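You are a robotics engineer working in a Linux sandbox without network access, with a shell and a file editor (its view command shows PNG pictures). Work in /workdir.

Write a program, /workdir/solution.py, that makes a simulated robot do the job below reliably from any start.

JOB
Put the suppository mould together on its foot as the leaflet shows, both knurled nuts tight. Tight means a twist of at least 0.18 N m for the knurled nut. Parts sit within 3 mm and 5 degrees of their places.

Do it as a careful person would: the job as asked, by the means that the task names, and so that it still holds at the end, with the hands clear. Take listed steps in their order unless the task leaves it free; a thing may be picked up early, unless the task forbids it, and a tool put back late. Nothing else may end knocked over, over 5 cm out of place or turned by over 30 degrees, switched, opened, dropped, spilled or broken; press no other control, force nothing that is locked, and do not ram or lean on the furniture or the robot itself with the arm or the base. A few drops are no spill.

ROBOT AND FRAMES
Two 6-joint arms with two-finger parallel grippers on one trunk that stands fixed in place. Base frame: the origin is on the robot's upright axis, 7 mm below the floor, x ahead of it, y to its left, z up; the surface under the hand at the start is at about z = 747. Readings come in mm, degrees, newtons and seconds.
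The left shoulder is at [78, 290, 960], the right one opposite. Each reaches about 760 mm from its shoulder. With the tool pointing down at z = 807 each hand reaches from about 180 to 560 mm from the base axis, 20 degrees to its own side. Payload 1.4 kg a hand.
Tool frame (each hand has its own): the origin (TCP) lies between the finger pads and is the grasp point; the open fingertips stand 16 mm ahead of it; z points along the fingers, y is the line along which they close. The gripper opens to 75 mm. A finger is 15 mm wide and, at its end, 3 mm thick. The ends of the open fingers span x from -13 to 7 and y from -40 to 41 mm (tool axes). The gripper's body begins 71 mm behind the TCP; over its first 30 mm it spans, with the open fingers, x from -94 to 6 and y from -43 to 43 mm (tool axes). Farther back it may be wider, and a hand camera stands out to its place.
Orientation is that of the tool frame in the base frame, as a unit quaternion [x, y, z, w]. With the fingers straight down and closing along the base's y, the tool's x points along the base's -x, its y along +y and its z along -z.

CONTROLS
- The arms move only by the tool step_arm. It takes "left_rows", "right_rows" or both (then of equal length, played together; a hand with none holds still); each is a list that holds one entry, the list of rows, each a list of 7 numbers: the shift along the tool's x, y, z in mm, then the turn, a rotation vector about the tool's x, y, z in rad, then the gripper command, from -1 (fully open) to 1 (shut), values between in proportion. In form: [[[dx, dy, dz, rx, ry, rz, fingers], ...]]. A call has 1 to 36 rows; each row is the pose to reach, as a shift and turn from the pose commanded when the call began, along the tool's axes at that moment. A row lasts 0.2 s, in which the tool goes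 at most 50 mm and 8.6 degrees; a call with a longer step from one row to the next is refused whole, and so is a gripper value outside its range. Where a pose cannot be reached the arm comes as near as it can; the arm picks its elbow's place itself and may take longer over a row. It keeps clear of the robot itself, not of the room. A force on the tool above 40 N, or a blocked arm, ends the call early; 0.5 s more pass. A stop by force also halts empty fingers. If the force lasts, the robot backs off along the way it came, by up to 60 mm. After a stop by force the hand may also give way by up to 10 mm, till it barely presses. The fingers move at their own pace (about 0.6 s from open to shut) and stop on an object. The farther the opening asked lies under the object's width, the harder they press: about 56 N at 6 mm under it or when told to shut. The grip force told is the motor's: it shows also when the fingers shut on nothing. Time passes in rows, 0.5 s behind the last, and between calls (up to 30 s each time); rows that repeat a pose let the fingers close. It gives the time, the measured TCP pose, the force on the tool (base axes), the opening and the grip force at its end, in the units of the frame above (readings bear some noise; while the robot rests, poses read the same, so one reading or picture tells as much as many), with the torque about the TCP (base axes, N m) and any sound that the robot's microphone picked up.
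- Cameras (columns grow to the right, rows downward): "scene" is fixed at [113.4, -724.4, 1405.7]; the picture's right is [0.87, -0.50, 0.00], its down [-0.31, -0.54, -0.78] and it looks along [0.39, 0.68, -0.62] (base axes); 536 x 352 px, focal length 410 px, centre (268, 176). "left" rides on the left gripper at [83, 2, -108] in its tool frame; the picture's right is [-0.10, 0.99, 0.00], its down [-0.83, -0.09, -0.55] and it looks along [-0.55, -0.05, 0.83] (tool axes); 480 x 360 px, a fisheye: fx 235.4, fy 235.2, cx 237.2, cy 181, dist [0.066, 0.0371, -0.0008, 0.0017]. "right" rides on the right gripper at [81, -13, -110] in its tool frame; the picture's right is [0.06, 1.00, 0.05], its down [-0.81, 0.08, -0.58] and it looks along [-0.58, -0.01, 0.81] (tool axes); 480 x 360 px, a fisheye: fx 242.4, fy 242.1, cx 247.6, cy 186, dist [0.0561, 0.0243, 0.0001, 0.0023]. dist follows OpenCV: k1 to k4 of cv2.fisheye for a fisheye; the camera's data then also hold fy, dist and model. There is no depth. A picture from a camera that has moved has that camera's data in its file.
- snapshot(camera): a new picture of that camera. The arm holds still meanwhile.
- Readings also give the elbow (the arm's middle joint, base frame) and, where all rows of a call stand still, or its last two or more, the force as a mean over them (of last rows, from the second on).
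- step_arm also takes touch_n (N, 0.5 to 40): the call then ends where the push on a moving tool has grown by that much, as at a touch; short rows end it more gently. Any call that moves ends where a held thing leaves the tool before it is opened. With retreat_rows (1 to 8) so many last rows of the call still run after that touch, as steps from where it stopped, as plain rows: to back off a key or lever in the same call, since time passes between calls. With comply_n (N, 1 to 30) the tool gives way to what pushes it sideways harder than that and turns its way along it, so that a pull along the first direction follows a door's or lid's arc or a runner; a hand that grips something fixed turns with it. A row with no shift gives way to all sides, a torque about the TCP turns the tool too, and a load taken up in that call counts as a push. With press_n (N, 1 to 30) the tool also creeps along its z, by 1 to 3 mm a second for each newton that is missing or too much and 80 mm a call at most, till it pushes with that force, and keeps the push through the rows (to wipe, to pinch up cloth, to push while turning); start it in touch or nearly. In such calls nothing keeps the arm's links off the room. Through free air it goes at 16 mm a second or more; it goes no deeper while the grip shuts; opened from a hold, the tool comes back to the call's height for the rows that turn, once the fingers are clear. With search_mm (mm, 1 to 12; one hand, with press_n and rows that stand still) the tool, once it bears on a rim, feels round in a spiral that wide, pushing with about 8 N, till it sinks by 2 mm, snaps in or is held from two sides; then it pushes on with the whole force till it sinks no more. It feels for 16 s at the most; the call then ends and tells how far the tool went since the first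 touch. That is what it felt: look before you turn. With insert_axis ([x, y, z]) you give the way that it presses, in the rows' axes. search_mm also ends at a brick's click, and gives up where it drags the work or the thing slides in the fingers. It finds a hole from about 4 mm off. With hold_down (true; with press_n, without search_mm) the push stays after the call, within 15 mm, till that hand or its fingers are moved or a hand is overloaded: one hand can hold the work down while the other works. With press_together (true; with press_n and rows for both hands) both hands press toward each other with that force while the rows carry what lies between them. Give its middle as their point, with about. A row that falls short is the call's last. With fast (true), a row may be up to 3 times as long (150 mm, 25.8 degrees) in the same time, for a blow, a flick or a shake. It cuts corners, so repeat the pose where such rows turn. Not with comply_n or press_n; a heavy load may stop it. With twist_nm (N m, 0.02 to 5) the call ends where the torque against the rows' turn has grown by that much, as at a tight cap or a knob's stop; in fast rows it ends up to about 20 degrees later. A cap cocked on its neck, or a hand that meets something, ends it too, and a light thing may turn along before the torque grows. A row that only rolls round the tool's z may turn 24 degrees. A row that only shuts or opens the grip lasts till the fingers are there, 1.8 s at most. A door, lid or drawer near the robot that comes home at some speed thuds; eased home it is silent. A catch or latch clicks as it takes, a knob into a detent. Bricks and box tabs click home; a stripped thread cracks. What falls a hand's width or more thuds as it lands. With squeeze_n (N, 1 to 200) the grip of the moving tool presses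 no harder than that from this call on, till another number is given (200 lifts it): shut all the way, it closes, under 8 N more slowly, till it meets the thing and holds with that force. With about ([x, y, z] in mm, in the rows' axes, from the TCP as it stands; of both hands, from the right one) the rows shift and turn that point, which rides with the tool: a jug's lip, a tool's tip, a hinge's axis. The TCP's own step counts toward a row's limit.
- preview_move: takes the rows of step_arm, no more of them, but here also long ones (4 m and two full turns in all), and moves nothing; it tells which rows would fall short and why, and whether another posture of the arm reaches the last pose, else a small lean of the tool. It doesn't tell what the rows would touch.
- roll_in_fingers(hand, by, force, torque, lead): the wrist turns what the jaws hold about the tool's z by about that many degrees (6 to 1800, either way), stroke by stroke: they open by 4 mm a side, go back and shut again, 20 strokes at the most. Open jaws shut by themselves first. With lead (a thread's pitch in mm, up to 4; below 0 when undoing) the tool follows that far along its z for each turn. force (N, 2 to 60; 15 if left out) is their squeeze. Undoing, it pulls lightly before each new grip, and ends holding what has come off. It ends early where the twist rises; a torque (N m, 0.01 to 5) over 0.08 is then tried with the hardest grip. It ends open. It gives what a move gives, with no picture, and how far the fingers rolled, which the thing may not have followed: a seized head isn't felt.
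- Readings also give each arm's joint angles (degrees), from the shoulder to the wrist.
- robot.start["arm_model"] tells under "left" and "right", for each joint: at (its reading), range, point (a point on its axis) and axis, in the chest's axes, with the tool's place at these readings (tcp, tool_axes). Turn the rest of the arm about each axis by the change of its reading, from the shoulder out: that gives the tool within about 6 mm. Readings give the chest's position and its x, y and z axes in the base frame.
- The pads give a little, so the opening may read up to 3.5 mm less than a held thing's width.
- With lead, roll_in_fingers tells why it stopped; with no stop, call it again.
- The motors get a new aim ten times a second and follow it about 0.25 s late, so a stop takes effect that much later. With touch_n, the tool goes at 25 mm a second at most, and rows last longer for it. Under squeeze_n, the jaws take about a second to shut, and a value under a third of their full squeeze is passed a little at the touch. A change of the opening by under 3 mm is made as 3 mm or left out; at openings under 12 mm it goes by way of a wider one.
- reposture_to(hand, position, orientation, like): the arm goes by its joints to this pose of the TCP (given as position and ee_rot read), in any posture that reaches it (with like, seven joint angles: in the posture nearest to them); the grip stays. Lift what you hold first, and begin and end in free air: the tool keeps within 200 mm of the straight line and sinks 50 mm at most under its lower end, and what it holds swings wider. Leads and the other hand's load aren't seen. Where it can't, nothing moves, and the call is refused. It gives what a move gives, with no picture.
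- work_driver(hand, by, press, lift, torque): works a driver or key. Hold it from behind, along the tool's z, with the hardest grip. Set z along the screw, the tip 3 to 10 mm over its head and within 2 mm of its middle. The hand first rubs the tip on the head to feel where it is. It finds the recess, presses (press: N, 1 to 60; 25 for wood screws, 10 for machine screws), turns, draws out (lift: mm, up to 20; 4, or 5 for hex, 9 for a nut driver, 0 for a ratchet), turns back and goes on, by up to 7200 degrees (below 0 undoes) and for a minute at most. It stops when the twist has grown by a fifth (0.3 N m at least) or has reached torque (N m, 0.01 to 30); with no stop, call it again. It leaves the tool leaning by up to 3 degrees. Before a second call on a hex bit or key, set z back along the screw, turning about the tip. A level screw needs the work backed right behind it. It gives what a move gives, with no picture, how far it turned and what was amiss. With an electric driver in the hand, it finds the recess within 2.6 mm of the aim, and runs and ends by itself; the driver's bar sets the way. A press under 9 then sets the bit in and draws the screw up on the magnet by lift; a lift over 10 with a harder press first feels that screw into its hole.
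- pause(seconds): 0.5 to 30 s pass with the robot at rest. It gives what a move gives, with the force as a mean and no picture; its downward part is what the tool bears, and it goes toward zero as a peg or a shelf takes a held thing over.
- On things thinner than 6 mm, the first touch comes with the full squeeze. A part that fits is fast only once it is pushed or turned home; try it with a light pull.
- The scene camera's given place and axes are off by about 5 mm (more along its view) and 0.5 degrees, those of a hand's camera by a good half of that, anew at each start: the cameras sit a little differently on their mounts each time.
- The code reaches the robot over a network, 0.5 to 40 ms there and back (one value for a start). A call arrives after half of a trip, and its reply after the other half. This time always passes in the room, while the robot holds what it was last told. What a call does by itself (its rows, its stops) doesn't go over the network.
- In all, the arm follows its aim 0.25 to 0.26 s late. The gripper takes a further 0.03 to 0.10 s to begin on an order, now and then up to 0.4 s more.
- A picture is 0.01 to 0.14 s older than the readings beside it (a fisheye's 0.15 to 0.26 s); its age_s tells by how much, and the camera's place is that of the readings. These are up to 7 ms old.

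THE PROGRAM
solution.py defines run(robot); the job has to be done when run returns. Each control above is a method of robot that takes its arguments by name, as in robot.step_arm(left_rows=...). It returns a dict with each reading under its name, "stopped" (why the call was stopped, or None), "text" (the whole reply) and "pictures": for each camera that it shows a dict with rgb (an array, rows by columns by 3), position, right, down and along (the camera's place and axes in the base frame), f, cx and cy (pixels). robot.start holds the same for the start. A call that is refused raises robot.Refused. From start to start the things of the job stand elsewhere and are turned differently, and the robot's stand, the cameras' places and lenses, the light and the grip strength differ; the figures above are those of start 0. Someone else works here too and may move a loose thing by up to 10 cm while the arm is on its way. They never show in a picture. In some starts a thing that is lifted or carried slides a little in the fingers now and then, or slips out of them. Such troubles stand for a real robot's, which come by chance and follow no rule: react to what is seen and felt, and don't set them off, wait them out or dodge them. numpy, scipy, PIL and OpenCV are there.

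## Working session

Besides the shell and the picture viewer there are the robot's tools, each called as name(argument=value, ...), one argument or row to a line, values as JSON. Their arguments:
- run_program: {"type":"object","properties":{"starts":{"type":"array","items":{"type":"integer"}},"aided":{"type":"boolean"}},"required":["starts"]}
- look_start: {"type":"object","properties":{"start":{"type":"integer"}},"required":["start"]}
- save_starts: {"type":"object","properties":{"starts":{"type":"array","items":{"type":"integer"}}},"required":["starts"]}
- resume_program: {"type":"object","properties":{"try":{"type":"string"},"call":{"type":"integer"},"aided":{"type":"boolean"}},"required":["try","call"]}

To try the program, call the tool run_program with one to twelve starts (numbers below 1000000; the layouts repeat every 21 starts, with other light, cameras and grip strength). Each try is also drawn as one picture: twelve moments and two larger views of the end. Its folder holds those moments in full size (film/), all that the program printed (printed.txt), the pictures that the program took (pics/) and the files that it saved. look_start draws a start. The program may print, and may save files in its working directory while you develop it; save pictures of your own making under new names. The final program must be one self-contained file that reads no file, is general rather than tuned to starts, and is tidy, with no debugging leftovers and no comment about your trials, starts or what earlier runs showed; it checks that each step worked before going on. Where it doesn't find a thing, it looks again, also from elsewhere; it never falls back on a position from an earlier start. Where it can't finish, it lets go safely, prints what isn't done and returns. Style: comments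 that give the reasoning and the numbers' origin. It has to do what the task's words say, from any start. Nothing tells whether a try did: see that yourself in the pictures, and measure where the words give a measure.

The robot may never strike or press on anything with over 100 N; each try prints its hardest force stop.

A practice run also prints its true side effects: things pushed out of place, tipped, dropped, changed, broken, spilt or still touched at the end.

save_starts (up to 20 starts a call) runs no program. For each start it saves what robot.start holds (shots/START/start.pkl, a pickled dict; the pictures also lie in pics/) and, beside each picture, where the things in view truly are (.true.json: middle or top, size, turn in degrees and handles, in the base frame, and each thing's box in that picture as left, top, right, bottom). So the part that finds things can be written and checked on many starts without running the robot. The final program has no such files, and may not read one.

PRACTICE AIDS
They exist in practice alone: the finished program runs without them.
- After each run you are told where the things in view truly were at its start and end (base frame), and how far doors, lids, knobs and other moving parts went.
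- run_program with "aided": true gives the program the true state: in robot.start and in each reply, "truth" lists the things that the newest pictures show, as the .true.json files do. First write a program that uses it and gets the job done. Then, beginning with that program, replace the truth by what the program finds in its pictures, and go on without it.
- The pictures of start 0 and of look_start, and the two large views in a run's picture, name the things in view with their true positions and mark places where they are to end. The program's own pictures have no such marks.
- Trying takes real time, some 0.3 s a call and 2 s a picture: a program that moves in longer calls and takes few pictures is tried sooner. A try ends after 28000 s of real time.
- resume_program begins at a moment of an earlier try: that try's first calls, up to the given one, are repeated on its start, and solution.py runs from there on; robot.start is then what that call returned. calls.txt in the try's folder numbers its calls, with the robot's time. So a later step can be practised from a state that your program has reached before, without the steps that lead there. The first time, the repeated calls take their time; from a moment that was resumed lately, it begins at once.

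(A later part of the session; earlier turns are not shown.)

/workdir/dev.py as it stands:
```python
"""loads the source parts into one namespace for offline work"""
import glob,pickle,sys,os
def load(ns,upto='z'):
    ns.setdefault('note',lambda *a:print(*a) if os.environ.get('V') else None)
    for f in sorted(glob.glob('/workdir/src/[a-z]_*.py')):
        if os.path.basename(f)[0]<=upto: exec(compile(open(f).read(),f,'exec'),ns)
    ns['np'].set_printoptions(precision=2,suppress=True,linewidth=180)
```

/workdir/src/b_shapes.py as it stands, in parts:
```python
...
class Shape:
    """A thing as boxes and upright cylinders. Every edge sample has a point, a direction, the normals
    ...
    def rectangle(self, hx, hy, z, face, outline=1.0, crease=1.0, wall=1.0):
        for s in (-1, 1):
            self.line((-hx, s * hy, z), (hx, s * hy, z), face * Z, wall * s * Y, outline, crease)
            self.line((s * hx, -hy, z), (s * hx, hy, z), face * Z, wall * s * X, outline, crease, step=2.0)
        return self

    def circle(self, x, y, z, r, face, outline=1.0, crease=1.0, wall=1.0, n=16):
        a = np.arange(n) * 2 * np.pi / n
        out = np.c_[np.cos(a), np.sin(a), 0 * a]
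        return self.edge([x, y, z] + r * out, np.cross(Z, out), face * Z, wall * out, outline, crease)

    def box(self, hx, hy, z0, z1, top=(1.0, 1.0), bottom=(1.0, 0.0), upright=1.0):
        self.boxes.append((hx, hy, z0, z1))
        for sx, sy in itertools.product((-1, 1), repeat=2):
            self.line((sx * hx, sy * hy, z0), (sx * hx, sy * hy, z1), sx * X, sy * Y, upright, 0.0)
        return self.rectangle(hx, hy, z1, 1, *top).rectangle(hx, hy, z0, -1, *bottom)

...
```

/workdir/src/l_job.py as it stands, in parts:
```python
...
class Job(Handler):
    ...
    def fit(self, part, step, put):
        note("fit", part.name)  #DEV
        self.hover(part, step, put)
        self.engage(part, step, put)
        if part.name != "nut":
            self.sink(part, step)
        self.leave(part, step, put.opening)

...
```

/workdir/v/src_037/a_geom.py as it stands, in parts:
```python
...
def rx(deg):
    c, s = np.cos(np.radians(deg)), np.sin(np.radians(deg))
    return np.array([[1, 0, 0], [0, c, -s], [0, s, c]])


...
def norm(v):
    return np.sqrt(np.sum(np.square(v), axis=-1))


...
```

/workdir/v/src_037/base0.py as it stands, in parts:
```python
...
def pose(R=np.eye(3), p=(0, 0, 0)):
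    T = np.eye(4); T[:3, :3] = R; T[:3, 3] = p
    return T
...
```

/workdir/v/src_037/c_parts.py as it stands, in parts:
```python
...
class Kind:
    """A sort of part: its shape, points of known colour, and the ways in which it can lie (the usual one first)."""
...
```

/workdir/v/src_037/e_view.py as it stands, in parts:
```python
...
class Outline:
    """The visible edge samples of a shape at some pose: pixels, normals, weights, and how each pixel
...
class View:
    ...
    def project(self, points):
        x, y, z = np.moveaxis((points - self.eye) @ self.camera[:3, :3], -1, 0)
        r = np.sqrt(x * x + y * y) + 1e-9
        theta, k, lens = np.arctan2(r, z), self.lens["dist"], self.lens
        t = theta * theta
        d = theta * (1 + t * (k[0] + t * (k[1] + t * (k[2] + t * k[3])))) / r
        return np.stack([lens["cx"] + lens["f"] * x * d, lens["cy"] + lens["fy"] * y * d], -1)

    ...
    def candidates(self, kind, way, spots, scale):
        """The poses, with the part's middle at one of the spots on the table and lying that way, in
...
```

```bash
cd /workdir && cat src/l_job.py src/zdev.py build.py
```

```text
# ----------------------------------------------------------------------------------------------
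# The job
# ----------------------------------------------------------------------------------------------

PITCH = 1.25        # an M8 thread
# A nut that runs freely reads up to 0.12 N m, which is friction in the joints, and the pads slip on
# the knurl at about 0.55. So SNUG is the first sure sign of the seat, and TIGHT is 0.18 with a margin.
SNUG, FIRM, TIGHT = .18, .28, .38
PATIENCE = 12       # setbacks in one step


def leaflet():
    """The steps in the leaflet's order: the part, its place on the foot, and how far above that place
    it first meets a stud or a rim."""
    steps = [(name, 0, z, STUD_TOP - 1 - z) for name, z in zip(PLATES, PLATE_LEVELS)]
    steps += [("guide pin", x, STACK_TOP - PIN_SHAFT, PIN_SHAFT) for x in (-PIN_X, PIN_X)]
    steps += [("nut", x, STACK_TOP, STUD_TOP - STACK_TOP) for x in (-STUD_X, STUD_X)]
    steps += [("lid", 0, STACK_TOP - LID_PLUG, LID_PLUG)]
    return [SimpleNamespace(name=name, place=np.array([x, 0, z]), mouth=mouth, part=None, done=False)
            for name, x, z, mouth in steps]


class Job(Handler):
    def __init__(self, robot):
        super().__init__(robot)
        self.planner, self.steps = Planner(self.world, self.space), leaflet()
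        self.missing = set()        # sought in vain, and not sought again till they are needed
        self.detour = False         # after every second mishap the direct way is not simply tried again

    def relay(self, part, fittings=(), keep_off=()):
        plan = self.planner.relay(part, fittings, keep_off)
        if plan:
            if part.holder == "table":
                self.pick(part, plan.take)
            self.set_down(part, plan.put)
        return bool(plan)

    def draw_near(self, part):
        plan = self.planner.drag(part)
        if plan and plan.cleared:
            nearest = min(plan.cleared, key=lambda p: self.world.distance(part, self.world.hull(p)).min())
            return self.relay(nearest, keep_off=[plan.swept])
        if plan:
            self.pull(part, plan)
        return bool(plan)

    def seat(self, part, step, offset=0 * Z):
        """The pose of a part at an offset from its place, turned as it is now as far as it may be."""
        foot = self.world.frame(self.world.foot)
        R = foot[:3, :3].T @ self.world.frame(part)[:3, :3]
        R = aligned(R[:, 2], Z) @ R if part.kind.round else rz(180 * (R[0, 0] < 0))
        return foot @ pose(R, step.place * self.world.scale + offset)

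    def offset(self, part, step):
        """How far a part is from its place, along the foot's axes."""
        return apply(inv(self.world.frame(self.world.foot)), self.world.frame(part)[:3, 3]) - step.place * self.world.scale

    # ---- nuts --------------------------------------------------------------------------------

    def circle(self, hand, start, centre, first, last):
        """The postures that take the tool clockwise round a vertical axis, between two angles from the pose start."""
        angles = np.linspace(first, last, 2 + int(abs(last - first) / 14))[1:]
        return [self.posture(hand, turned_about(rz(-a), centre) @ start) for a in angles]

    def threads(self, nut, step, span):
        """Gives a nut that rests on its stud the first turn. It has caught the thread if it then stands a light pull."""
        hand, T = nut.holder, self.seat(nut, step, self.offset(nut, step) * [.5, .5, 1])
        self.move(hand, self.circle(hand, T @ inv(nut.T), T[:3, 3], 0, span), -2 * Z)
        if self.lower(nut, T @ pose(rz(-span)), -3.0, 1.0) < 3:
            return True
        self.move(hand, self.circle(hand, shift(8 * Z) @ T @ inv(nut.T), T[:3, 3], span, 0))
        return False

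    def stroke(self, hand, nut, span, stride):
        """Turns the gripped nut by up to span degrees, in small steps while it bears. Gives the angle, and
        whether the nut is tight; a weak grip slips before TIGHT, which shows as a twist that stays high."""
        start, turned, twists = self.world.tool(hand), 0, [SNUG * (stride < span)]
        while turned < span:
            onward = min(turned + (stride if twists[-1] < SNUG and max(twists) < FIRM else 4), span)
            self.move(hand, self.circle(hand, start, self.world.frame(nut)[:3, 3], turned, onward), fast=True)
            turned = onward
            twists.append(self.arms.reply[hand + "_wrist_torque"][2])
            if twists[-1] >= TIGHT or sum(twist >= FIRM for twist in twists) > 5:
                note("  twists", twists)  #DEV
                return turned, True
        note("  twists", twists)  #DEV
        return turned, False

    def tighten(self, nut, step, put):
        """Runs a started nut down stroke by stroke, seeing it sink, till the twist shows that it is tight."""
        world, hand = self.world, put.hand
        world.put(nut, world.foot, pose(put.T[:3, :3], world.frame(nut)[:3, 3]), [.3, .3, 1], [.3, .3, 0])
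        self.reach_for(hand, nut, put.grip.T, put.opening)
        for _ in range(int(1.5 * 360 * step.mouth / PITCH / put.span)):
            self.grasp(hand, nut, put.grip)
            turned, tight = self.stroke(hand, nut, put.span - 10, 360 if self.offset(nut, step)[2] > 2 else 21)
            self.release(hand, put.opening)
            nut.T = shift(-PITCH * turned / 360 * Z) @ nut.T
            world.doubt(nut, [0, 0, .2], 0)
            if tight:
                self.lift(hand)
                self.look(hand)
                note("  tight", self.offset(nut, step))  #DEV
                step.done = True
                return
            T = world.frame(nut) @ put.grip.T
            back = self.circle(hand, shift(4 * Z) @ T, world.frame(nut)[:3, 3], turned, 0)
            self.move(hand, [*back, *shaken(back[-1], self.posture(hand, T), 1.5, 2, 8)], fast=True)
            self.behold(hand, nut)
            note("  regrip", gap(world.frame(nut) @ put.grip.T, world.tool(hand))[:3], self.offset(nut, step)[2])  #DEV
            if norm(gap(world.frame(nut) @ put.grip.T, world.tool(hand))[:3]) > 2.5:
                self.settle(hand, world.frame(nut) @ put.grip.T, within=2.0, size=1.5)
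        raise Mishap("the nut does not get tight")

    # ---- fitting -----------------------------------------------------------------------------

    def engage(self, part, step, put):
        """Gets a held part started on its studs or in its hole. After a miss the aim is corrected by
        what the camera shows, and it also spirals outward in case that is itself off, most along a slanting view."""
        hand, mouth = part.holder, step.mouth * self.world.scale
        self.settle(hand, self.seat(part, step, (mouth + 12) * Z) @ inv(part.T))
        self.behold(hand, part)
        correction = np.zeros(3)
        slant = (inv(self.world.frame(self.world.foot)) @ self.world.tool(hand))[:3, 2] * [1, 1, 0]
        for attempt in range(10):
            aim, depth = rz(137 * attempt) @ X * .8 * np.sqrt(max(attempt - 1, 0)), 0
            aim += 2 * (aim @ slant) * slant
            for push in (0.0, 1.0, 2.0) if part.name == "nut" else (1.0, 2.2, 3.5):
                depth = max(0, depth - self.lower(part, self.seat(part, step, aim + correction + (mouth - depth) * Z), push))
                if depth > 5:
                    break
            self.look(hand)
            offset = self.offset(part, step)
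            note("  engage", attempt, aim[:2], offset - mouth * Z, angle_between(self.world.frame(part)[:3, 2], Z))  #DEV
            if self.threads(part, step, put.span - 10) if part.name == "nut" else self.started(part, step):
                return
            correction += .6 * np.clip(aim - offset, -3, 3) * [1, 1, 0]
            self.lower(part, self.seat(part, step, (mouth + 5) * Z))
        raise Mishap(f"the {part.name} does not go in")

    def started(self, part, step):
        """Whether a part would stay where it is if it were let go: a nut does on top of its stud."""
        offset = self.offset(part, step) - step.mouth * self.world.scale * Z
        above, aside = {"nut": (1.5, 3), "guide pin": (-4, 13)}.get(part.name, (-4, 6))    # 14 mm from a pin is the frame's window
        return offset[2] < above and norm(offset[:2]) < aside

    def hover(self, part, step, put):
        """Brings a held part over its place and makes sure of both. The part itself may hide the mould."""
        world, hand = self.world, put.hand
        T = shift((step.mouth * world.scale + 25) * Z) @ put.T @ put.grip.T
        self.travel(hand, self.posture(hand, T))
        view = self.behold(hand, part)
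        if angle(part.T @ put.grip.T) > 4:
            raise Mishap(f"the {part.name} has turned in the fingers")
        asides = [shift(45 * side * world.frame(world.foot)[:3, 1]) @ T for side in (-1, 1)]
        asides = [U for U in asides if self.space.strain(hand, U, put.grip.width, rise=0) < np.inf]
        while view.seen.keys().isdisjoint(world.mould()) and world.foot.holder and asides:
            self.glide(hand, asides.pop())
            view = self.look(hand)
        if view.seen.keys().isdisjoint(world.mould()):
            world.lose(world.foot)
        if not world.foot.holder or norm(self.seat(part, step)[:3, 3] - put.T[:3, 3]) > 10:
            raise Mishap("the mould is not where it was")

    def sink(self, part, step):
        """Lowers a started part. Where it catches, it is eased and tried a little aside. A pin that is
        held aslant would jam, so it is left to slide the last bit by itself."""
        rest, catches = 9 if part.name == "guide pin" and part.grip.way == 0 else 0, 0
        while catches < (2 if rest else 6) and self.offset(part, step)[2] > 1.5 * (1 + rest):
            height = max(self.offset(part, step)[2] - 16, rest)
            short = self.lower(part, self.seat(part, step, height * Z), 2.0)
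            if short > (8 if height else 1.5):
                aside, catches = rz(90 + 137 * catches) @ X, catches + 1
                note("  caught", height, short)  #DEV
                self.lower(part, self.seat(part, step, aside + (height + short + 2) * Z), -1.0)
                self.look(part.holder)
                self.lower(part, self.seat(part, step, (1 + catches) * aside + height * Z), 2.0, 3.0)

    def leave(self, part, step, opening):
        """Lets go of a part on the mould."""
        world, hand = self.world, part.holder
        height = (part.name == "nut") * (step.mouth * world.scale - .6)
        world.put(part, world.foot, self.seat(part, step, height * Z), [.5, .5, 2], .5)
        step.part = part
        self.release(hand, opening)
        self.lift(hand, 60)
        step.done = part in self.look(hand).seen and part.name != "nut" and self.in_place(step)
        note("  seated", self.offset(part, step), step.done)  #DEV

    def fit(self, part, step, put):
        note("fit", part.name)  #DEV
        self.hover(part, step, put)
        self.engage(part, step, put)
        if part.name != "nut":
            self.sink(part, step)
        self.leave(part, step, put.opening)

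    # ---- checking ----------------------------------------------------------------------------

    def in_place(self, step):
        """The job allows 3 mm and 5 degrees; some of that is left for the camera's error."""
        tilt = angle_between(self.world.frame(step.part)[:3, 2], Z)
        return norm(self.offset(step.part, step)) < 2.2 and tilt < 3.5

    def inspect(self, step):
        """Whether the part is seen on the mould, from up to three sides. If not, it may have fallen off."""
        world, part = self.world, step.part
        top = apply(world.frame(part), part.kind.hull[:, 2].max() * Z)
        if any(part in self.peer(*post).seen for post in itertools.islice(self.vantages(top, world.foot.T[:3, 0]), 3)):
            return True
        T = world.frame(part)
        world.lose(part)
        if self.seek(part):
            step.part = None
        else:
            world.put(part, world.foot, T, [.5, .5, 2], .5)
        return False

    def secure(self, step):
        """Sees to a part that is on the mould but not known to be home."""
        part = step.part
        if part.name == "nut" and not self.detour:
            self.tighten(part, step, self.best(self.planner.fittings(part, step.place), "reach the nut"))
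        elif not self.inspect(step):
            step.done = step.part is part and part.name != "nut"    # it was felt to go in, and it is nowhere else
        elif part.name == "nut":
            return
        elif self.in_place(step):
            step.done = True
        else:
            take = self.best(self.planner.holds(part), f"take the {part.name} again")
            self.setbacks += 1
            if self.started(part, step) and self.setbacks % 3:
                self.take(part, take)
                self.sink(part, step)
                self.leave(part, step, take.opening)
            else:
                self.pick(part, take)

    # ---- going through the steps -------------------------------------------------------------

    @staticmethod
    def best(plans, purpose):
        if not plans:
            raise Mishap(f"there is no way to {purpose}")
        return plans[0]

    def unload(self, part, step):
        """Goes on with a part that is in a hand: from the grip that it now has, or by way of the table."""
        planner, wanted = self.planner, part.name == step.name and not step.part
        hold, = planner.holds(part)
        puts = planner.fittings(part, step.place, [(hold.hand, hold.grip)]) if wanted and not self.detour else []
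        if puts:
            self.fit(part, step, puts[0])
        elif not self.relay(part, planner.fittings(part, step.place) if wanted else ()):
            raise Mishap(f"there is no place to put the {part.name} down")

    def fetch(self, step):
        """Fits a part from the table, or does the next thing that it takes to get at one."""
        world, planner = self.world, self.planner
        parts = [part for part in world.named(step.name) if part.holder == "table"][::-1 if self.setbacks > 3 else 1]
        fittings = planner.fittings(self.best(parts, f"find the {step.name}"), step.place)
        for part in parts * (not self.detour):
            if plan := planner.carry(part, world.frame(part), fittings):
                self.pick(part, plan.take)
                return self.fit(part, step, plan.put)
        if not fittings:
            others = [planner.hindrance(lambda: planner.fittings(parts[0], step.place))]
        elif any(self.relay(part, fittings) for part in parts):
            return None
        else:
            others = (planner.hindrance(lambda: planner.holds(part), part) for part in parts)
        keep_off = [world.hull(part) for part in (world.foot, *parts)]
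        if not any(other and self.relay(other, keep_off=keep_off) for other in others):
            if not (fittings and step.name in PLATES and self.draw_near(parts[0])):
                self.explore(parts[0] if fittings else world.foot)
        return None

    def explore(self, part):
        """Where no plan is found, some of what counts as taken may only not have been seen."""
        posts = itertools.islice(self.vantages(self.world.middle(part) + 20 * Z), 3)
        self.space.carve([self.peer(*post) for post in posts])
        raise Mishap(f"there is no way to get at the {part.name}")

    def advance(self, step):
        """Does the next thing that a step needs, going only by where everything is now."""
        world = self.world
        if step.part and step.part.holder is not world.foot:
            step.part = None
        if not world.foot.holder and not self.seek(world.foot):
            raise Mishap("the foot is nowhere to be seen")
        for part in filter(None, map(self.load, SIDE)):
            return self.unload(part, step)
        for part in world.parts:
            if not part.holder and (part.name == step.name or part not in self.missing) and not self.seek(part):
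                self.missing.add(part)
        if self.planner.shortfall(world.foot, world.frame(world.foot)) > 15 * self.steps[0].done + 10 * max(self.setbacks - 2, 0):
            return self.draw_near(world.foot) or self.explore(world.foot)
        if step.part:
            return self.secure(step)
        early = step is self.steps[0] and self.setbacks < 2 and self.planner.shut_in()
        return early and self.relay(early) or self.fetch(step)

    def recover(self, step):
        """After a mishap: finds out what the hands hold, and takes them clear."""
        world = self.world
        for hand in SIDE:
            part, opening = self.load(hand), world.state[hand].opening
            slipped = part and not -6 < opening - part.grip.width < 8
            if part and part.name == step.name and (self.started(part, step) or slipped and norm(self.offset(part, step)[:2]) < 4):
                self.leave(part, step, part.grip.width + 12)
            elif slipped:
                world.lose(part)
            if abs(self.arms.q(hand) - PARKED[hand]).max() > 8:
                low = apply(world.tool(hand), self.outline(hand))[:, 2].min() - world.table
                if not self.load(hand) and self.arms.opening[hand] == 0:
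                    self.release(hand, opening + 14)
                if low < 100 and leeway(world.posture(hand, shift(30 * Z) @ world.tool(hand))) > -3:
                    self.lift(hand, 30)
                self.look(hand, strict=True)

    def accomplish(self, step):
        """Works at a step till it is done. Raises the last mishap if there are too many."""
        self.setbacks, upset = 0, False
        for _ in range(45):
            checkpoint(self, step.name)  #DEV
            try:
                if upset:
                    self.recover(step)
                self.detour, self.planner.whim = upset and self.setbacks % 2 == 0, np.clip(self.setbacks - 1, 0, 3)
                upset = False
                self.advance(step)
            except (Mishap, self.robot.Refused) as mishap:
                note("MISHAP", str(mishap))  #DEV
                self.setbacks, upset = self.setbacks + 1, True
                if self.setbacks > PATIENCE:
                    raise
            if step.done:
                return
            if self.setbacks > PATIENCE:
                break
        raise Mishap(f"the {step.name} does not get to its place")

    def review(self):
        """Looks at the mould from both ends. A part that is seen out of its place has to be done again."""
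        foot = self.world.frame(self.world.foot)
        for x in (-PIN_X, PIN_X):
            for post in itertools.islice(self.vantages(apply(foot, [x, 0, STUD_TOP + 20]), foot[:3, 0]), 1):
                self.peer(*post)
        for step in self.steps:
            note("review", step.name, self.offset(step.part, step))  #DEV
            step.done = self.in_place(step)

    def withdraw(self):
        """Puts down what is still in a hand, and takes the hands away."""
        undone = [step for step in self.steps if not step.done]
        actions = [lambda: self.recover(undone[0])] if undone else []
        for hand in sorted(SIDE, key=lambda hand: not self.load(hand)):
            actions += [lambda hand=hand: self.load(hand) and self.relay(self.load(hand))] * 2
            actions += [lambda hand=hand: self.travel(hand, PARKED[hand], None if self.load(hand) else FULLY_OPEN)]
        for action in actions:
            try:
                action()
            except (Mishap, self.robot.Refused) as mishap:
                print(f"While withdrawing, {mishap}.")


def run(robot):
    robot = Counting(robot)  #DEV
    job = Job(robot)
    if RESUME: job = restore(Job, robot, RESUME); job.survey = lambda: None  #DEV
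    try:
        job.survey()
        for _ in range(2):
            for step in job.steps:
                if not step.done:
                    job.accomplish(step)
            job.review()
            if all(step.done for step in job.steps):
                break
    except Exception as error:      # whatever it was, the hands still have to let go and come clear
        print(f"Giving up: {error!r}.")
        note(traceback.format_exc())  #DEV
    job.withdraw()
    undone = [step.name for step in job.steps if not step.done]
    print("Not done: " + ", ".join(undone) + "." if undone else "The mould is together and both nuts are tight.")
    print(round(time.time() - DEV.t0), DEV.mishaps)  #DEV


# ---- development hooks (not in the final build)
import pickle, time, traceback
np.set_printoptions(precision=2, suppress=True, linewidth=200)
DEV = SimpleNamespace(calls=0, looks=0, log=None, job=None, truth=None, mishaps=0, t0=time.time())
def note(*a):
    DEV.mishaps += a[0] == "MISHAP"
    if DEV.log is None: DEV.log = open("notes.txt", "w")
    print(DEV.calls, *(a[0] == "CHECKPOINT") * [f"[{time.time() - DEV.t0:.0f}]"], *[f"{x:.2f}" if isinstance(x, float) else x for x in a], file=DEV.log, flush=True)
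class Counting:
    def __init__(s, robot): s.robot = robot; s.start = robot.start; s.Refused = robot.Refused
    def __getattr__(s, name):
        f = getattr(s.robot, name)
        def g(**kw):
            DEV.calls += 1
            r = f(**kw)
            if name == "snapshot": DEV.truth = r.get("truth")
            if "heard" in r["text"] or "sound" in r["text"]: note("SOUND", [l for l in r["text"].splitlines() if "heard" in l or "sound" in l])
            return r
        return g
def record(job, v, gone=(), k=2):
    w = job.world
    im = cv2.resize(v.lens['rgb'][..., ::-1], None, fx=k, fy=k, interpolation=cv2.INTER_CUBIC).copy()
    for p in w.parts:
        if p.holder:
            o = Outline(v, p.kind.shape, w.frame(p), w.scale, w.others(p))
            for u in o.uv: cv2.circle(im, tuple(np.round((u + .5) * k - .5).astype(int)), 1, (0, 0, 255) if p in v.seen else (255, 255, 0), -1)
    cv2.imwrite(f"look{DEV.calls:04d}.jpg", im[::-1, ::-1], [1, 85])
    near = [(p, f) for p, f in v.fits.items() if f and (norm(f.T[:3, 3] - v.eye) < 230 or p in v.missed)]
    note("  look", v.hand[0], " ".join(f"{'' if p in v.seen else '!'}{p.name[:4]}:{f.verdict:.2f}/{f.share:.1f}/{f.surprise:.1f}" for p, f in near))
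    for p in gone: note("GONE", p.name, p.holder, p.T[:3, 3], p.kind.way(p.T))
def checkpoint(job, tag=""):
    w, a = job.world, job.arms
    extra = {k: v for k, v in vars(job).items() if k not in ("robot", "arms", "world", "space", "planner", "survey", "missing")}
    extra["steps"] = [SimpleNamespace(**{**vars(s), "part": s.part and w.parts.index(s.part)}) for s in job.steps]
    parts = [{k: ("foot" if isinstance(v, Part) else v) for k, v in vars(p).items() if k != "kind"} for p in w.parts]
    pickle.dump(dict(x=w.x, P=w.P, mounts=w.mounts, parts=parts, heights=job.space.heights, aim=a.aim, aim_known=a.aim_known, opening=a.opening,
                     reply={k: v for k, v in a.reply.items() if k != "pictures"}, extra=extra, calls=DEV.calls, start=job.robot.start), open(f"ck{DEV.calls}.pkl", "wb"))
    note("CHECKPOINT", tag)
def restore(cls, robot, path):
    d = pickle.load(open(path, "rb")); robot.start = d["start"]
    job = cls(robot); w, a = job.world, job.arms
    a.aim, a.aim_known, a.opening, a.reply = d["aim"], d["aim_known"], d["opening"], d["reply"]
    w.x, w.P, w.mounts, w.state = d["x"], d["P"], d["mounts"], a.state()
    for p, s in zip(w.parts, d["parts"]):
        vars(p).update(s); p.holder = w.foot if p.holder == "foot" else p.holder
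        if p.grip: vars(p.grip).setdefault("way", 0)
    job.space.heights = d["heights"]; job.space.carve([]); vars(job).update(d["extra"]); DEV.calls = d["calls"]
    for s in job.steps: s.part = vars(s).get("part") and w.parts[s.part]
    return job
def keep(job, v):
    w = job.world
    pickle.dump(dict(x=w.x, P=w.P, mounts=w.mounts, state={h: vars(a) for h, a in w.state.items()}, hand=v.hand, truth=DEV.truth, parts=[("foot" if isinstance(p.holder, Part) else p.holder, p.T) for p in w.parts],
                     lens={**v.lens, "rgb": cv2.imencode(".jpg", v.lens["rgb"], [1, 97, cv2.IMWRITE_JPEG_SAMPLING_FACTOR, cv2.IMWRITE_JPEG_SAMPLING_FACTOR_444])[1]}), open(f"look{DEV.calls:04d}.pkl", "wb"))
"""build.py [final | experiment.py] [checkpoint]"""
import glob,sys,os,re
src=''.join(open(f).read() for f in sorted(glob.glob('/workdir/src/[a-z]_*.py')))
a=sys.argv[1:]
if a[:1]==['final']:
    src=''.join(l for l in src.splitlines(True) if not l.rstrip().endswith('#DEV'))
    src=re.sub(r'\n{4,}','\n\n\n',src)
else:
    src+=open('/workdir/src/zdev.py').read()
    src+=f'\nRESUME = {os.path.abspath(a[1]) if a[1:] else None!r}\n'+open(f'/workdir/src/{a[0]}.py').read()
compile(src,'s','exec');open('/workdir/solution.py','w').write(src)
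```

```bash
cd /workdir && for d in runs/037_*; do echo $d $(wc -l < $d/calls.txt) $(grep -c reposture_to $d/calls.txt) "$(tail -1 $d/calls.txt | cut -c1-60)" "$(cat $d/printed.txt | head -3 | tr '\n' ' ')"; done; df -h . | tail -1; cat ed.py; cat lk.py; cat pp.py; ls runs/037_start1009 | head
```

```text
runs/037_start1000 568 4 568 1651.9 s step_arm The mould is together and both nuts are tight. 
runs/037_start1001 729 6 729 2123.7 s step_arm The mould is together and both nuts are tight. 
runs/037_start1002 515 2 515 1465.8 s step_arm The mould is together and both nuts are tight. 
runs/037_start1003 686 3 686 2134.7 s step_arm The mould is together and both nuts are tight. 
runs/037_start1004 684 2 684 1953.7 s step_arm The mould is together and both nuts are tight. 
runs/037_start1005 715 2 715 2083.7 s step_arm The mould is together and both nuts are tight. 
runs/037_start1006 858 4 858 2422.2 s step_arm The mould is together and both nuts are tight. 
runs/037_start1007 800 3 800 2351.5 s step_arm The mould is together and both nuts are tight. 
runs/037_start1008 863 4 863 2612.6 s step_arm Not done: tip plate. 
runs/037_start1009 1040 5 1040 2917.8 s step_arm Giving up: Mishap('the lid is not between the fingers'). Not done: lid. 
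/dev/vda        252G  8.9G   73G  11% /
def sub(f,*pairs):
    import glob
    f=glob.glob(f'/workdir/src/{f}*.py')[0];s=open(f).read()
    for a,b in zip(pairs[::2],pairs[1::2]):
        if isinstance(a,tuple):
            i=s.index(a[0]);j=s.index(a[1],i+1) if a[1] else len(s);s=s[:i]+b+s[j:]
        else:
            assert s.count(a)==1,(f,a,s.count(a))
            s=s.replace(a,b)
    open(f,'w').write(s)
"""offline replay of one kept look"""
from dev import *
load(globals(),'j')
START=pickle.load(open('v/w0.pkl','rb'))['start']
def look(run,call,track=True):
    f=min(glob.glob((f'runs/{run}' if '_' in run else f'runs/{run}*')+'/look*.pkl'),key=lambda f:abs(int(f[-8:-4])-call));d=pickle.load(open(f,'rb'));st={h:SimpleNamespace(**a) for h,a in d['state'].items()}
    w=World(SimpleNamespace(robot=SimpleNamespace(start=START),state=lambda:st));w.x,w.P,w.mounts=d['x'],d['P'],d['mounts']
    for p,(h,T) in zip(w.parts,d['parts']): p.holder,p.T=w.foot if h=='foot' else h,T
    v=w.view(d['hand'],{**d['lens'],'rgb':cv2.imdecode(d['lens']['rgb'],1)})
    if track: w.track(v)
    return w,v
def crop(w,v,c,r=30,size=400,parts=None,bare=False,fits=False):
    k=size/(2*r*v.lens['f']/norm(c-v.eye));c=v.project(c)
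    M=np.array([[-k,0,size/2+k*c[0]],[0,-k,size/2+k*c[1]]]);im=cv2.warpAffine(np.ascontiguousarray(v.lens['rgb'][...,::-1]),M,(size,size),flags=cv2.INTER_CUBIC)
    im=(255*(im/max(np.percentile(im,99.5),60)).clip(0,1)**.8).astype(np.uint8)
    for p in parts or w.parts:
        if not p.holder: continue
        o=Outline(v,p.kind.shape,v.fits[p].T if fits and v.fits[p] else w.frame(p),w.scale,[] if bare else w.others(p))
        if not len(o.uv): continue
        off,st=v.match(o,2)
        for u,a,b in zip(o.uv,off,st): cv2.circle(im,tuple(np.round(M@np.r_[u,1]).astype(int)),1,(0,0,255) if b>0 and abs(a)<.9 else (255,255,0) if b>0 else (255,0,255),-1)
    return im
"""pp.py run i j k ...: the run's pictures counted from the end"""
import cv2,glob,sys,numpy as np
fs=sorted(glob.glob(f'runs/{sys.argv[1]}/pics/*.png'),key=lambda f:int(f.split('/')[-1].split('_')[0]));ims=[]
for i in sys.argv[2:]:
    im=cv2.resize(cv2.imread(fs[-int(i)])[::-1,::-1],(360,270),interpolation=cv2.INTER_AREA);cv2.putText(im,i+' '+fs[-int(i)].split('/')[-1],(5,20),0,.6,(0,255,255),2);ims.append(im)
while len(ims)%4: ims.append(ims[0]*0)
cv2.imwrite('v/m.png',np.vstack([np.hstack(ims[i:i+4]) for i in range(0,len(ims),4)]))
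calls.txt
film
film.png
pics
printed.txt
solution.py
```

```bash
cd /workdir && cat dry2.py; cat off.py; cat src/x7.py; cat src/x6.py
```

```text
"""the real step logic with mocked motions and random disturbances: dry2.py seed layouts"""
from dev import *
import time
load(globals(),'l')
LOG=[]
def note(*a):
    if a[0]=='MISHAP': LOG.append('!'+a[1].replace('there is no ','no ').replace('the ',''))
def checkpoint(*a): pass
class Dry(Job):
    def __init__(s,st,seed):
        d=pickle.load(open(f'v/w{st}.pkl','rb'));super().__init__(SimpleNamespace(start=d['start'],Refused=KeyError));w=s.world;w.x,w.P=d['x'],d['P']
        s.r=np.random.default_rng([st,seed]);w.x[0]=s.r.uniform(.96,1.04)
        for p,(h,T) in zip(w.parts,d['parts']):
            p.holder,p.T=h,T
            if p.name=='nut': p.T=shift(T[:3,3]*[1,1,0])
        # the parts swap places from start to start
        pl=w.parts[1:4];Ts=[p.T for p in pl]
        for p,i in zip(pl,s.r.permutation(3)): p.T=Ts[i]
        for p in w.parts: w.lay(p,shift(s.r.normal(0,3,3))@w.frame(p),1,1)
        s.space.heights=np.minimum(s.space.heights,d['heights']);s.space.carve([]);s.when=s.r.integers(0,9,2);s.n=0
    def scatter(s,p,centre,far,turn):
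        w=s.world
        for _ in range(200):
            m=w.middle(p);T=shift((centre-m+rz(s.r.uniform(0,360))[:,0]*s.r.uniform(.4,1)*far)*[1,1,0])@turned_about(rz(s.r.uniform(-turn,turn)),m)@w.frame(p)
            h=w.hull(p,T)
            if h[:,0].min()>165 and s.space.room(h[h[:,0]>190] if (h[:,0]>190).any() else h+30*X,[p])>6 and all(p.kind.shape.distance(apply(inv(T),w.hull(o))).min()>5 for o in w.parts if o is not p):
                w.lay(p,T,1,1);return
    def pick(s,p,take):
        w=s.world;s.n+=1
        if s.n-1==s.when[0]: s.scatter(p,w.middle(p),100,20);raise Mishap('moved%s'%w.middle(p)[:2].round())
        if s.n-1==s.when[1]: s.scatter(p,w.middle(p)+s.r.random()*(w.middle(w.foot)-w.middle(p)),120 if p.kind.round else 70,180);raise Mishap('slip%s'%w.middle(p)[:2].round())
        w.state[take.hand].q=w.posture(take.hand,w.frame(p)@take.grip.T);w.put(p,take.hand,w.frame(p),1,1);p.grip=take.grip
    def set_down(s,p,put): s.world.lay(p,put.T,1,1);LOG.append(f'R{p.name[:3]}')
    def fit(s,p,step,put): s.world.put(p,s.world.foot,put.T,1,1);step.part,step.done=p,True;LOG.append(p.name[0].upper())
    def pull(s,p,d):
        w=s.world;T=dragged(p.kind,w.frame(p),d.point,d.way*s.r.uniform(.85,1.1));w.lay(p,turned_about(rz(s.r.normal(0,3)),apply(T,d.point))@T,1,1);LOG.append(p.name[0])
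    def recover(s,step): pass
    def explore(s,p): s.setbacks+=3;raise Mishap('no way '+p.name+str(s.world.middle(p)[:2].round()))
def dry(st,seed):
    J=Dry(st,seed);LOG.clear()
    try:
        for step in J.steps: J.accomplish(step)
    except Mishap: LOG.append('FAILED')
    return J
if __name__=='__main__':
  for seed in map(int,sys.argv[1].split(',')):
    for st in map(int,sys.argv[2:] or range(21)):
        t=time.time();dry(st,seed);print(seed,st,f'{time.time()-t:.0f}s',*LOG,flush=True)
"""offline replay of survey logs"""
from dev import *
import time
load(globals(),'f')
LOG=[]
def trace(tag,view,part,fit): LOG.append((tag,view,part,fit))
NAMES={'mould foot':'foot','dust lid':'lid','knurled nut':'nut'}
class FakeArms:
    def __init__(s,L): s.robot=SimpleNamespace(start=L[0][1]); s.st={}; s.set(L[0][1])
    def set(s,r):
        for h in SIDE:
            q=joints(h,reading(r,h)); sw=s.st[h].swung if h in s.st else 0
            if h in s.st: sw=np.clip(sw+(q[0]-s.st[h].q[0])/.27,-1,1)
            s.st[h]=SimpleNamespace(q=q,swung=sw,opening=r[h+'_opening'])
    def state(s): return dict(s.st)
def overlay(w,v,k=1):
    im=cv2.resize(v.lens['rgb'][...,::-1],None,fx=k,fy=k,interpolation=cv2.INTER_CUBIC).copy()
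    m=cv2.resize(v.clear,None,fx=k,fy=k)<.5; im[m]=im[m]*.7+[40,0,0]
    v.camera=w.camera(v.hand)
    for p in w.parts:
        if p.holder:
            o=Outline(v,p.kind.shape,w.frame(p),w.scale,w.others(p))
            for u in o.uv: cv2.circle(im,tuple(np.round((u+.5)*k-.5).astype(int)),1 if k>2 else 0,(0,0,255) if p in v.seen else (255,255,0),-1)
    return im[::-1,::-1]
def things_of(L):
    things={}
    for e in L:
        for t in e[1].get('truth',[]): things.setdefault(tuple(t['centre']),t)
    return list(things.values())
def report(w,things):
    E=[];s=''
    for p in w.parts:
        ts=[t for t in things if NAMES.get(t['name'],t['name'])==p.name]
        if not p.holder: s+=f' MISSING {p.name}';continue
        T=w.frame(p);c=apply(T,p.kind.middle*w.scale)
        if not ts: continue
        t=min(ts,key=lambda t:norm(t['centre']-c));e=(c-t['centre'])[:2];E.append(e)
        if norm(e)>20: s+=f' WRONG {p.name} {c}'
        if p.trust<2: s+=f' weak {p.name}'
        if abs(np.degrees(np.arccos(T[2,2]))-t['tilt'])>8: s+=f' TILT {p.name}'
    sc=np.mean([t['size'][0]/184 for t in things if t['name'] in PLATES]);z=np.mean([t['foot_top_z'][0] for t in things if t['name'] in PLATES])
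    E=np.array(E);return f'scale {w.scale-sc:+.3f} z {w.table-z:+.1f} off {np.median(E,0)} rms {norm(E-np.median(E,0)).mean():.1f}'+s
def replay(run,out=None):
    L=pickle.load(open(run+'/log.pkl','rb'));A=FakeArms(L);w=World(A);ims=[];views=[]
    for h in SIDE:
        if not w.measure_mount(h,L[0][1]['pictures'][h]): print('mount failed',h)
    for e in L[1:]:
        A.set(e[1]);w.follow(A.state())
        if e[0]=='snap':
            for h,pic in e[1]['pictures'].items():
                if h=='scene': continue
                if w.state[h].opening>70 and '008' not in run: w.measure_mount(h,pic);continue
                v=w.view(h,pic);v.n=len(views);views.append(v)
    w.calibrate(views)
    for v in views: w.track(v)
    w.discover(views,w.parts)
    for v in views: w.track(v);ims.append(overlay(w,v))
    for p in w.parts: p.trust=sum(p in v.seen for v in views)
    if out:
        while len(ims)%5: ims.append(ims[0]*0)
        cv2.imwrite(out,np.vstack([np.hstack(ims[i:i+5]) for i in range(0,len(ims),5)]))
    w.views=views
    return w,things_of(L)
if __name__=='__main__':
    for st in sys.argv[1:]:
        t=time.time();w,things=replay(glob.glob(f'runs/0[01][90]_start{st}')[0],f'v/s{st}.png')
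        print(st,f'{time.time()-t:.0f}s',report(w,things),'seen',sum(len(v.seen) for v in w.views),'missed',' '.join(f'{v.n}:{p.name[:5]}{v.fits[p].verdict*100:.0f}' for v in w.views for p in v.missed),flush=True)
def run(robot):
    robot = Counting(robot)
    job = restore(Job, robot, RESUME); w = job.world
    hand = "right"; part = job.load(hand); step = next(s for s in job.steps if not s.done)
    mouth = 8.8 * w.scale
    def tell(tag):
        r = robot.snapshot(camera=hand)
        t = [t for t in r.get("truth", []) if "nut" in t["name"] and t["centre"][2] > 790]
        a = job.arms.reply
        note("TELL", tag, "off", job.offset(part, step), "lag", (job.arms.aim[hand] - job.arms.q(hand))[5], "F", a[hand + "_ft_force"], "M", a[hand + "_wrist_torque"][2], a[hand + "_opening"], [(u["centre"], u["yaw"], u["tilt"]) for u in t])
    job.settle(hand, job.seat(part, step, (mouth + 15) * Z) @ inv(part.T)); job.look(hand)
    S0 = job.seat(part, step, mouth * Z)
    def turn(a0, a1, push=2):
        job.move(hand, [job.posture(hand, S @ pose(rz(-a)) @ inv(part.T)) for a in np.linspace(a0, a1, 2 + int(abs(a1 - a0) / 8))], -push * Z)
    for off in (3.2, 2.6, 2.0, 1.5, 1.0, 0):
        job.look(hand)
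        S = shift([off * .7, off * .7, 0]) @ job.seat(part, step, (mouth + 7) * Z)
        job.settle(hand, S @ inv(part.T))
        S = shift(-7 * Z) @ S
        for push in (0, 1, 2): job.lower(part, S, push, 1.5); tell((off, push))
        for a in (0, 60, 120): turn(a, a + 60, 2); tell("turned")
        job.lower(part, S @ pose(rz(180)), -2.5, 1.0); tell("pulled")
        if job.offset(part, step)[2] < mouth + 3: break
        S = shift(7 * Z) @ S; turn(180, 0, 0)
def run(robot):
    robot = Counting(robot)
    job = restore(Job, robot, RESUME); w = job.world
    hand = "right"; part = job.load(hand); step = next(s for s in job.steps if not s.done)
    mouth = step.mouth * w.scale
    def tell(tag):
        r = robot.snapshot(camera=hand)
        t = [t for t in r.get("truth", []) if "nut" in t["name"] and t["centre"][2] > 790 or "foot" in t["name"]]
        a = job.arms.reply
        note("TELL", tag, "off", job.offset(part, step), "q6", job.arms.q(hand)[5], "lag", (job.arms.aim[hand] - job.arms.q(hand))[5], "F", a[hand + "_ft_force"], "M", a[hand + "_wrist_torque"][2], "open", a[hand + "_opening"], a["stopped"], [(u["yaw"], u["foot_top_z"][0]) for u in t], a.get("sound"))
    S = job.seat(part, step, mouth * Z)
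    def turn(a0, a1, push=2):
        job.move(hand, [job.posture(hand, S @ pose(rz(-a)) @ inv(part.T)) for a in np.linspace(a0, a1, 2 + int(abs(a1 - a0) / 8))], -push * Z)
    S = job.seat(part, step, -1 * Z)
    turn(0, 180); tell(0)
    for k in range(2):
        job.relax(hand); job.fingers(hand, 44)
        turn(180, 0, 0); job.fingers(hand, 0)
        checkpoint(job)
        for a in range(0, 180, 10):
            turn(a, a + 10); tell(a)
            if job.arms.reply[hand + "_wrist_torque"][2] > .3: print(job.arms.reply["text"][-100:])
```

```bash
cd /workdir && for d in runs/037_*; do echo $d; grep -B2 -A1 reposture_to $d/calls.txt | tail -n +4 | tr '\n' ';' | cut -c1-900; echo; done; grep -h MISHAP runs/036_*/notes.txt runs/035_*/notes.txt | cut -c1-150 | head -60
```

```text
runs/037_start1000
--;506 1478.0 s step_arm;507 1478.0 s snapshot;508 1479.1 s reposture_to;509 1487.0 s step_arm;--;522 1522.7 s step_arm;523 1522.8 s snapshot;524 1523.7 s reposture_to;525 1528.9 s step_arm;

runs/037_start1001
--;56 156.9 s step_arm;57 156.9 s snapshot;58 157.8 s reposture_to;59 161.3 s step_arm;--;293 853.6 s step_arm;294 853.6 s snapshot;295 854.6 s reposture_to;296 862.2 s step_arm;--;371 1141.4 s step_arm;372 1141.4 s snapshot;373 1142.2 s reposture_to;374 1144.7 s step_arm;--;475 1465.0 s step_arm;476 1465.0 s snapshot;477 1465.9 s reposture_to;478 1473.7 s step_arm;

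runs/037_start1002

runs/037_start1003
--;247 740.5 s step_arm;248 740.5 s snapshot;249 741.5 s reposture_to;250 747.5 s step_arm;

runs/037_start1004

runs/037_start1005

runs/037_start1006
--;484 1461.0 s step_arm;485 1461.0 s snapshot;486 1461.9 s reposture_to;487 1466.4 s step_arm;--;824 2321.7 s step_arm;825 2321.7 s snapshot;826 2322.7 s reposture_to;827 2329.6 s step_arm;

runs/037_start1007
--;455 1387.5 s step_arm;456 1387.5 s snapshot;457 1388.4 s reposture_to;458 1392.7 s step_arm;

runs/037_start1008
--;333 982.7 s step_arm;334 982.7 s snapshot;335 983.7 s reposture_to;336 989.2 s step_arm;--;352 1036.5 s step_arm;353 1036.5 s snapshot;354 1037.4 s reposture_to;355 1042.4 s step_arm;

runs/037_start1009
--;294 820.5 s step_arm;295 820.5 s snapshot;296 821.5 s reposture_to;297 826.4 s step_arm;--;551 1595.1 s step_arm;552 1595.1 s snapshot;553 1596.0 s reposture_to;554 1602.5 s step_arm;--;889 2477.5 s step_arm;890 2477.5 s snapshot;891 2478.4 s reposture_to;892 2484.0 s step_arm;

266 MISHAP the barrel plate has been moved
302 MISHAP the barrel plate has been moved
301 MISHAP the guide pin has turned in the fingers
382 MISHAP the guide pin does not go in
757 MISHAP the lid has turned in the fingers
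171 MISHAP the right arm stopped: stopped in row 12 (right hand): the held thing left the tool; the commanded pose is now the measured one
305 MISHAP the right arm stopped: stopped in row 7 (right hand): the held thing left the tool; the commanded pose is now the measured one
578 MISHAP the right arm stopped: stopped in row 12 (right hand): the held thing left the tool; the commanded pose is now the measured one
321 MISHAP the guide pin is not between the fingers
332 MISHAP the guide pin is not between the fingers
369 MISHAP the pouring frame has been moved
374 MISHAP no free way for the left arm
378 MISHAP no free way for the left arm
381 MISHAP no free way for the left arm
384 MISHAP no free way for the left arm
409 MISHAP there is no way to get at the pouring frame
416 MISHAP no free way for the left arm
421 MISHAP no free way for the left arm
426 MISHAP no free way for the left arm
431 MISHAP no free way for the left arm
641 MISHAP the right arm stopped: stopped in row 13 (right hand): the held thing left the tool; the commanded pose is now the measured one
307 MISHAP the barrel plate is not where it was
414 MISHAP the right arm stopped: stopped in row 4 (right hand): the held thing left the tool; the commanded pose is now the measured one
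652 MISHAP the nut has been moved
841 MISHAP the lid has turned in the fingers
129 MISHAP the tip plate has been moved
216 MISHAP the right arm stopped: stopped in row 23 (right hand): the held thing left the tool; the commanded pose is now the measured one
294 MISHAP the pouring frame is not where it was
310 MISHAP the pouring frame is not where it was
325 MISHAP the pouring frame is not where it was
340 MISHAP the pouring frame is not where it was
367 MISHAP the pouring frame has turned in the fingers
389 MISHAP the right arm stopped: stopped in row 19 (right hand): the held thing left the tool; the commanded pose is now the measured one
409 MISHAP the pouring frame is not where it was
451 MISHAP the pouring frame has turned in the fingers
592 MISHAP there is no way to get at the guide pin
600 MISHAP there is no way to get at the guide pin
608 MISHAP there is no way to get at the guide pin
616 MISHAP there is no way to get at the guide pin
624 MISHAP there is no way to get at the guide pin
632 MISHAP there is no way to get at the guide pin
640 MISHAP there is no way to get at the guide pin
648 MISHAP there is no way to get at the guide pin
656 MISHAP there is no way to get at the guide pin
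664 MISHAP there is no way to get at the guide pin
558 MISHAP the lid has turned in the fingers
242 MISHAP the tip plate has been moved
```

```bash
cd /workdir && cat dev.py; ls runs/037_start1009/pics | sort -n | sed -n '/^99[0-9]/p' | head; cat runs/037_start1009/pics/995_right.json; echo; sed -n 880,900p runs/037_start1009/calls.txt; cat src/x0.py; cat m.sh; cat ck.py; cat cp.py
```

```text
"""loads the source parts into one namespace for offline work"""
import glob,pickle,sys,os
def load(ns,upto='z'):
    ns.setdefault('note',lambda *a:print(*a) if os.environ.get('V') else None)
    for f in sorted(glob.glob('/workdir/src/[a-z]_*.py')):
        if os.path.basename(f)[0]<=upto: exec(compile(open(f).read(),f,'exec'),ns)
    ns['np'].set_printoptions(precision=2,suppress=True,linewidth=180)
993_right.json
993_right.png
995_right.json
995_right.png
997_right.json
997_right.png
{"position": [343.5, -505.5, 913.6], "right": [-0.5608, 0.823, -0.0902], "down": [0.505, 0.4264, 0.7504], "along": [0.656, 0.3753, -0.6547], "f": 231.5, "cx": 235.6, "cy": 187.2, "fy": 231.3, "dist": [0.0662, 0.0275, 0.0006, 0.0014], "model": "fisheye", "age_s": 0.211}
880 2456.6 s snapshot
881 2458.9 s step_arm
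882 2464.8 s step_arm
883 2466.9 s step_arm
884 2466.9 s snapshot
885 2470.2 s step_arm
886 2470.2 s snapshot
887 2475.7 s step_arm
888 2476.4 s step_arm
889 2477.5 s step_arm
890 2477.5 s snapshot
891 2478.4 s reposture_to
892 2484.0 s step_arm
893 2484.0 s snapshot
894 2491.1 s step_arm
895 2491.1 s snapshot
896 2497.2 s step_arm
897 2497.2 s snapshot
898 2499.5 s step_arm
899 2505.4 s step_arm
900 2507.9 s step_arm
#!/bin/bash
for R in runs/$1_start*; do echo "== $R"; grep -E "MISHAP|SOUND|GONE|seek|sighting|caught|engage [2-9]|Error${2:+|$2}" $R/notes.txt | cut -c1-110 | sed 's/np.float64//; s/  */ /g' | uniq -f1 -c | sed 's/^ *1 //'| head -${3:-14}; done
"""offline job from a checkpoint"""
from dev import *
import time
load(globals(),'l')
_n=note;exec(open('src/zdev.py').read());note=_n
def job(run,call):
    f=min(glob.glob(f'runs/{run}/ck*.pkl'),key=lambda f:abs(int(f.split('ck')[-1][:-4])-call))
    return restore(Job,SimpleNamespace(),f)
"""cp.py r run:call ... close crops round the TCP"""
from lk import *
ims=[]
for a in sys.argv[2:]:
    run,c=a.split(':');w,v=look(run,int(c));im=crop(w,v,apply(w.tool(v.hand),[8,0,20]),float(sys.argv[1]),360)
    cv2.putText(im,a[-6:],(5,20),0,.6,(0,255,255),2);ims.append(im)
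while len(ims)%4: ims.append(ims[0]*0)
cv2.imwrite('v/m.png',np.vstack([np.hstack(ims[i:i+4]) for i in range(0,len(ims),4)]))
```

```bash
cd /workdir && export OMP_NUM_THREADS=1 OPENBLAS_NUM_THREADS=1 && cat > t23.py <<'EOF'
from dev import *
import json
load(globals(),'f')
def view(n,run='037_start1009'):
    f=glob.glob(f'runs/{run}/pics/{n}_*.json')[0];d=json.load(open(f));d['rgb']=cv2.imread(f[:-4]+'png')[...,::-1].copy()
    v=View(d,'right',None);v.camera=pose(Rotation.from_matrix(np.c_[d['right'],d['down'],d['along']]).as_matrix(),d['position']);return v
def shape(px,py,z0=0):
    s=Shape().box(43.8,18.85,6,9,top=(1,1),bottom=(0,0),upright=0).box(15.1,5.45,9,26,top=(.3,0),bottom=(0,0),upright=.3)
    s.box(px,py,z0,6,top=(0,0),bottom=(0,0),upright=0).rectangle(px,py,z0,-1,1,wall=0).rectangle(43.8,18.85,6,-1,1,wall=0)
    return s
if __name__=='__main__':
  ims=[]
  for n in (995,997,1096,1107):
    v=view(n);K=Kind('lid',shape(41.5,14.5),{'light':itertools.product((-39,0,39),(-12,12),[0])},[rx(180)])
    spots=np.mgrid[300:560:4,-600:-350:4,0:1].reshape(3,-1).T+745*Z
    best=None
    for T in v.candidates(K,K.ways[0],spots,1.0):
        for r in (15,6,4):
            f=v.fit(K.shape,T,1.0,np.diag([10,10,10,.05,.05,.2,0])**2,reach=r)
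            if not f: break
            T=f.T
        if f and (not best or f.support*f.size>best.support*best.size): best=f
    print(n,best.support,best.T[:3,3],best.T[:3,2])
    c=best.T[:3,3];size=640;k=size/(2*55*v.lens['f']/norm(c-v.eye));c=v.project(c)
    M=np.array([[-k,0,size/2+k*c[0]],[0,-k,size/3+k*c[1]]]);im=cv2.warpAffine(np.ascontiguousarray(v.lens['rgb'][...,::-1]),M,(size,size*2//3),flags=cv2.INTER_CUBIC)
    for u in Outline(v,K.shape,best.T,1.0,[]).uv: cv2.circle(im,tuple(np.round(M@np.r_[u,1]).astype(int)),1,(0,0,255),-1)
    ims.append(im)
  cv2.imwrite('v/m.png',np.vstack([np.hstack(ims[:2]),np.hstack(ims[2:])]))
EOF
python3 t23.py
```

```text
995 0.8006894328079621 [ 436.29 -447.5   767.28] [-0.02  0.03 -1.  ]
997 0.7987710496090454 [ 434.85 -450.19  767.44] [ 0.    0.05 -1.  ]
1096 0.5919422104474484 [ 328.59 -588.36  789.52] [-0.09 -0.06 -0.99]
1107 0.5497963434750198 [ 331.11 -594.99  779.05] [-0.07  0.01 -1.  ]
```

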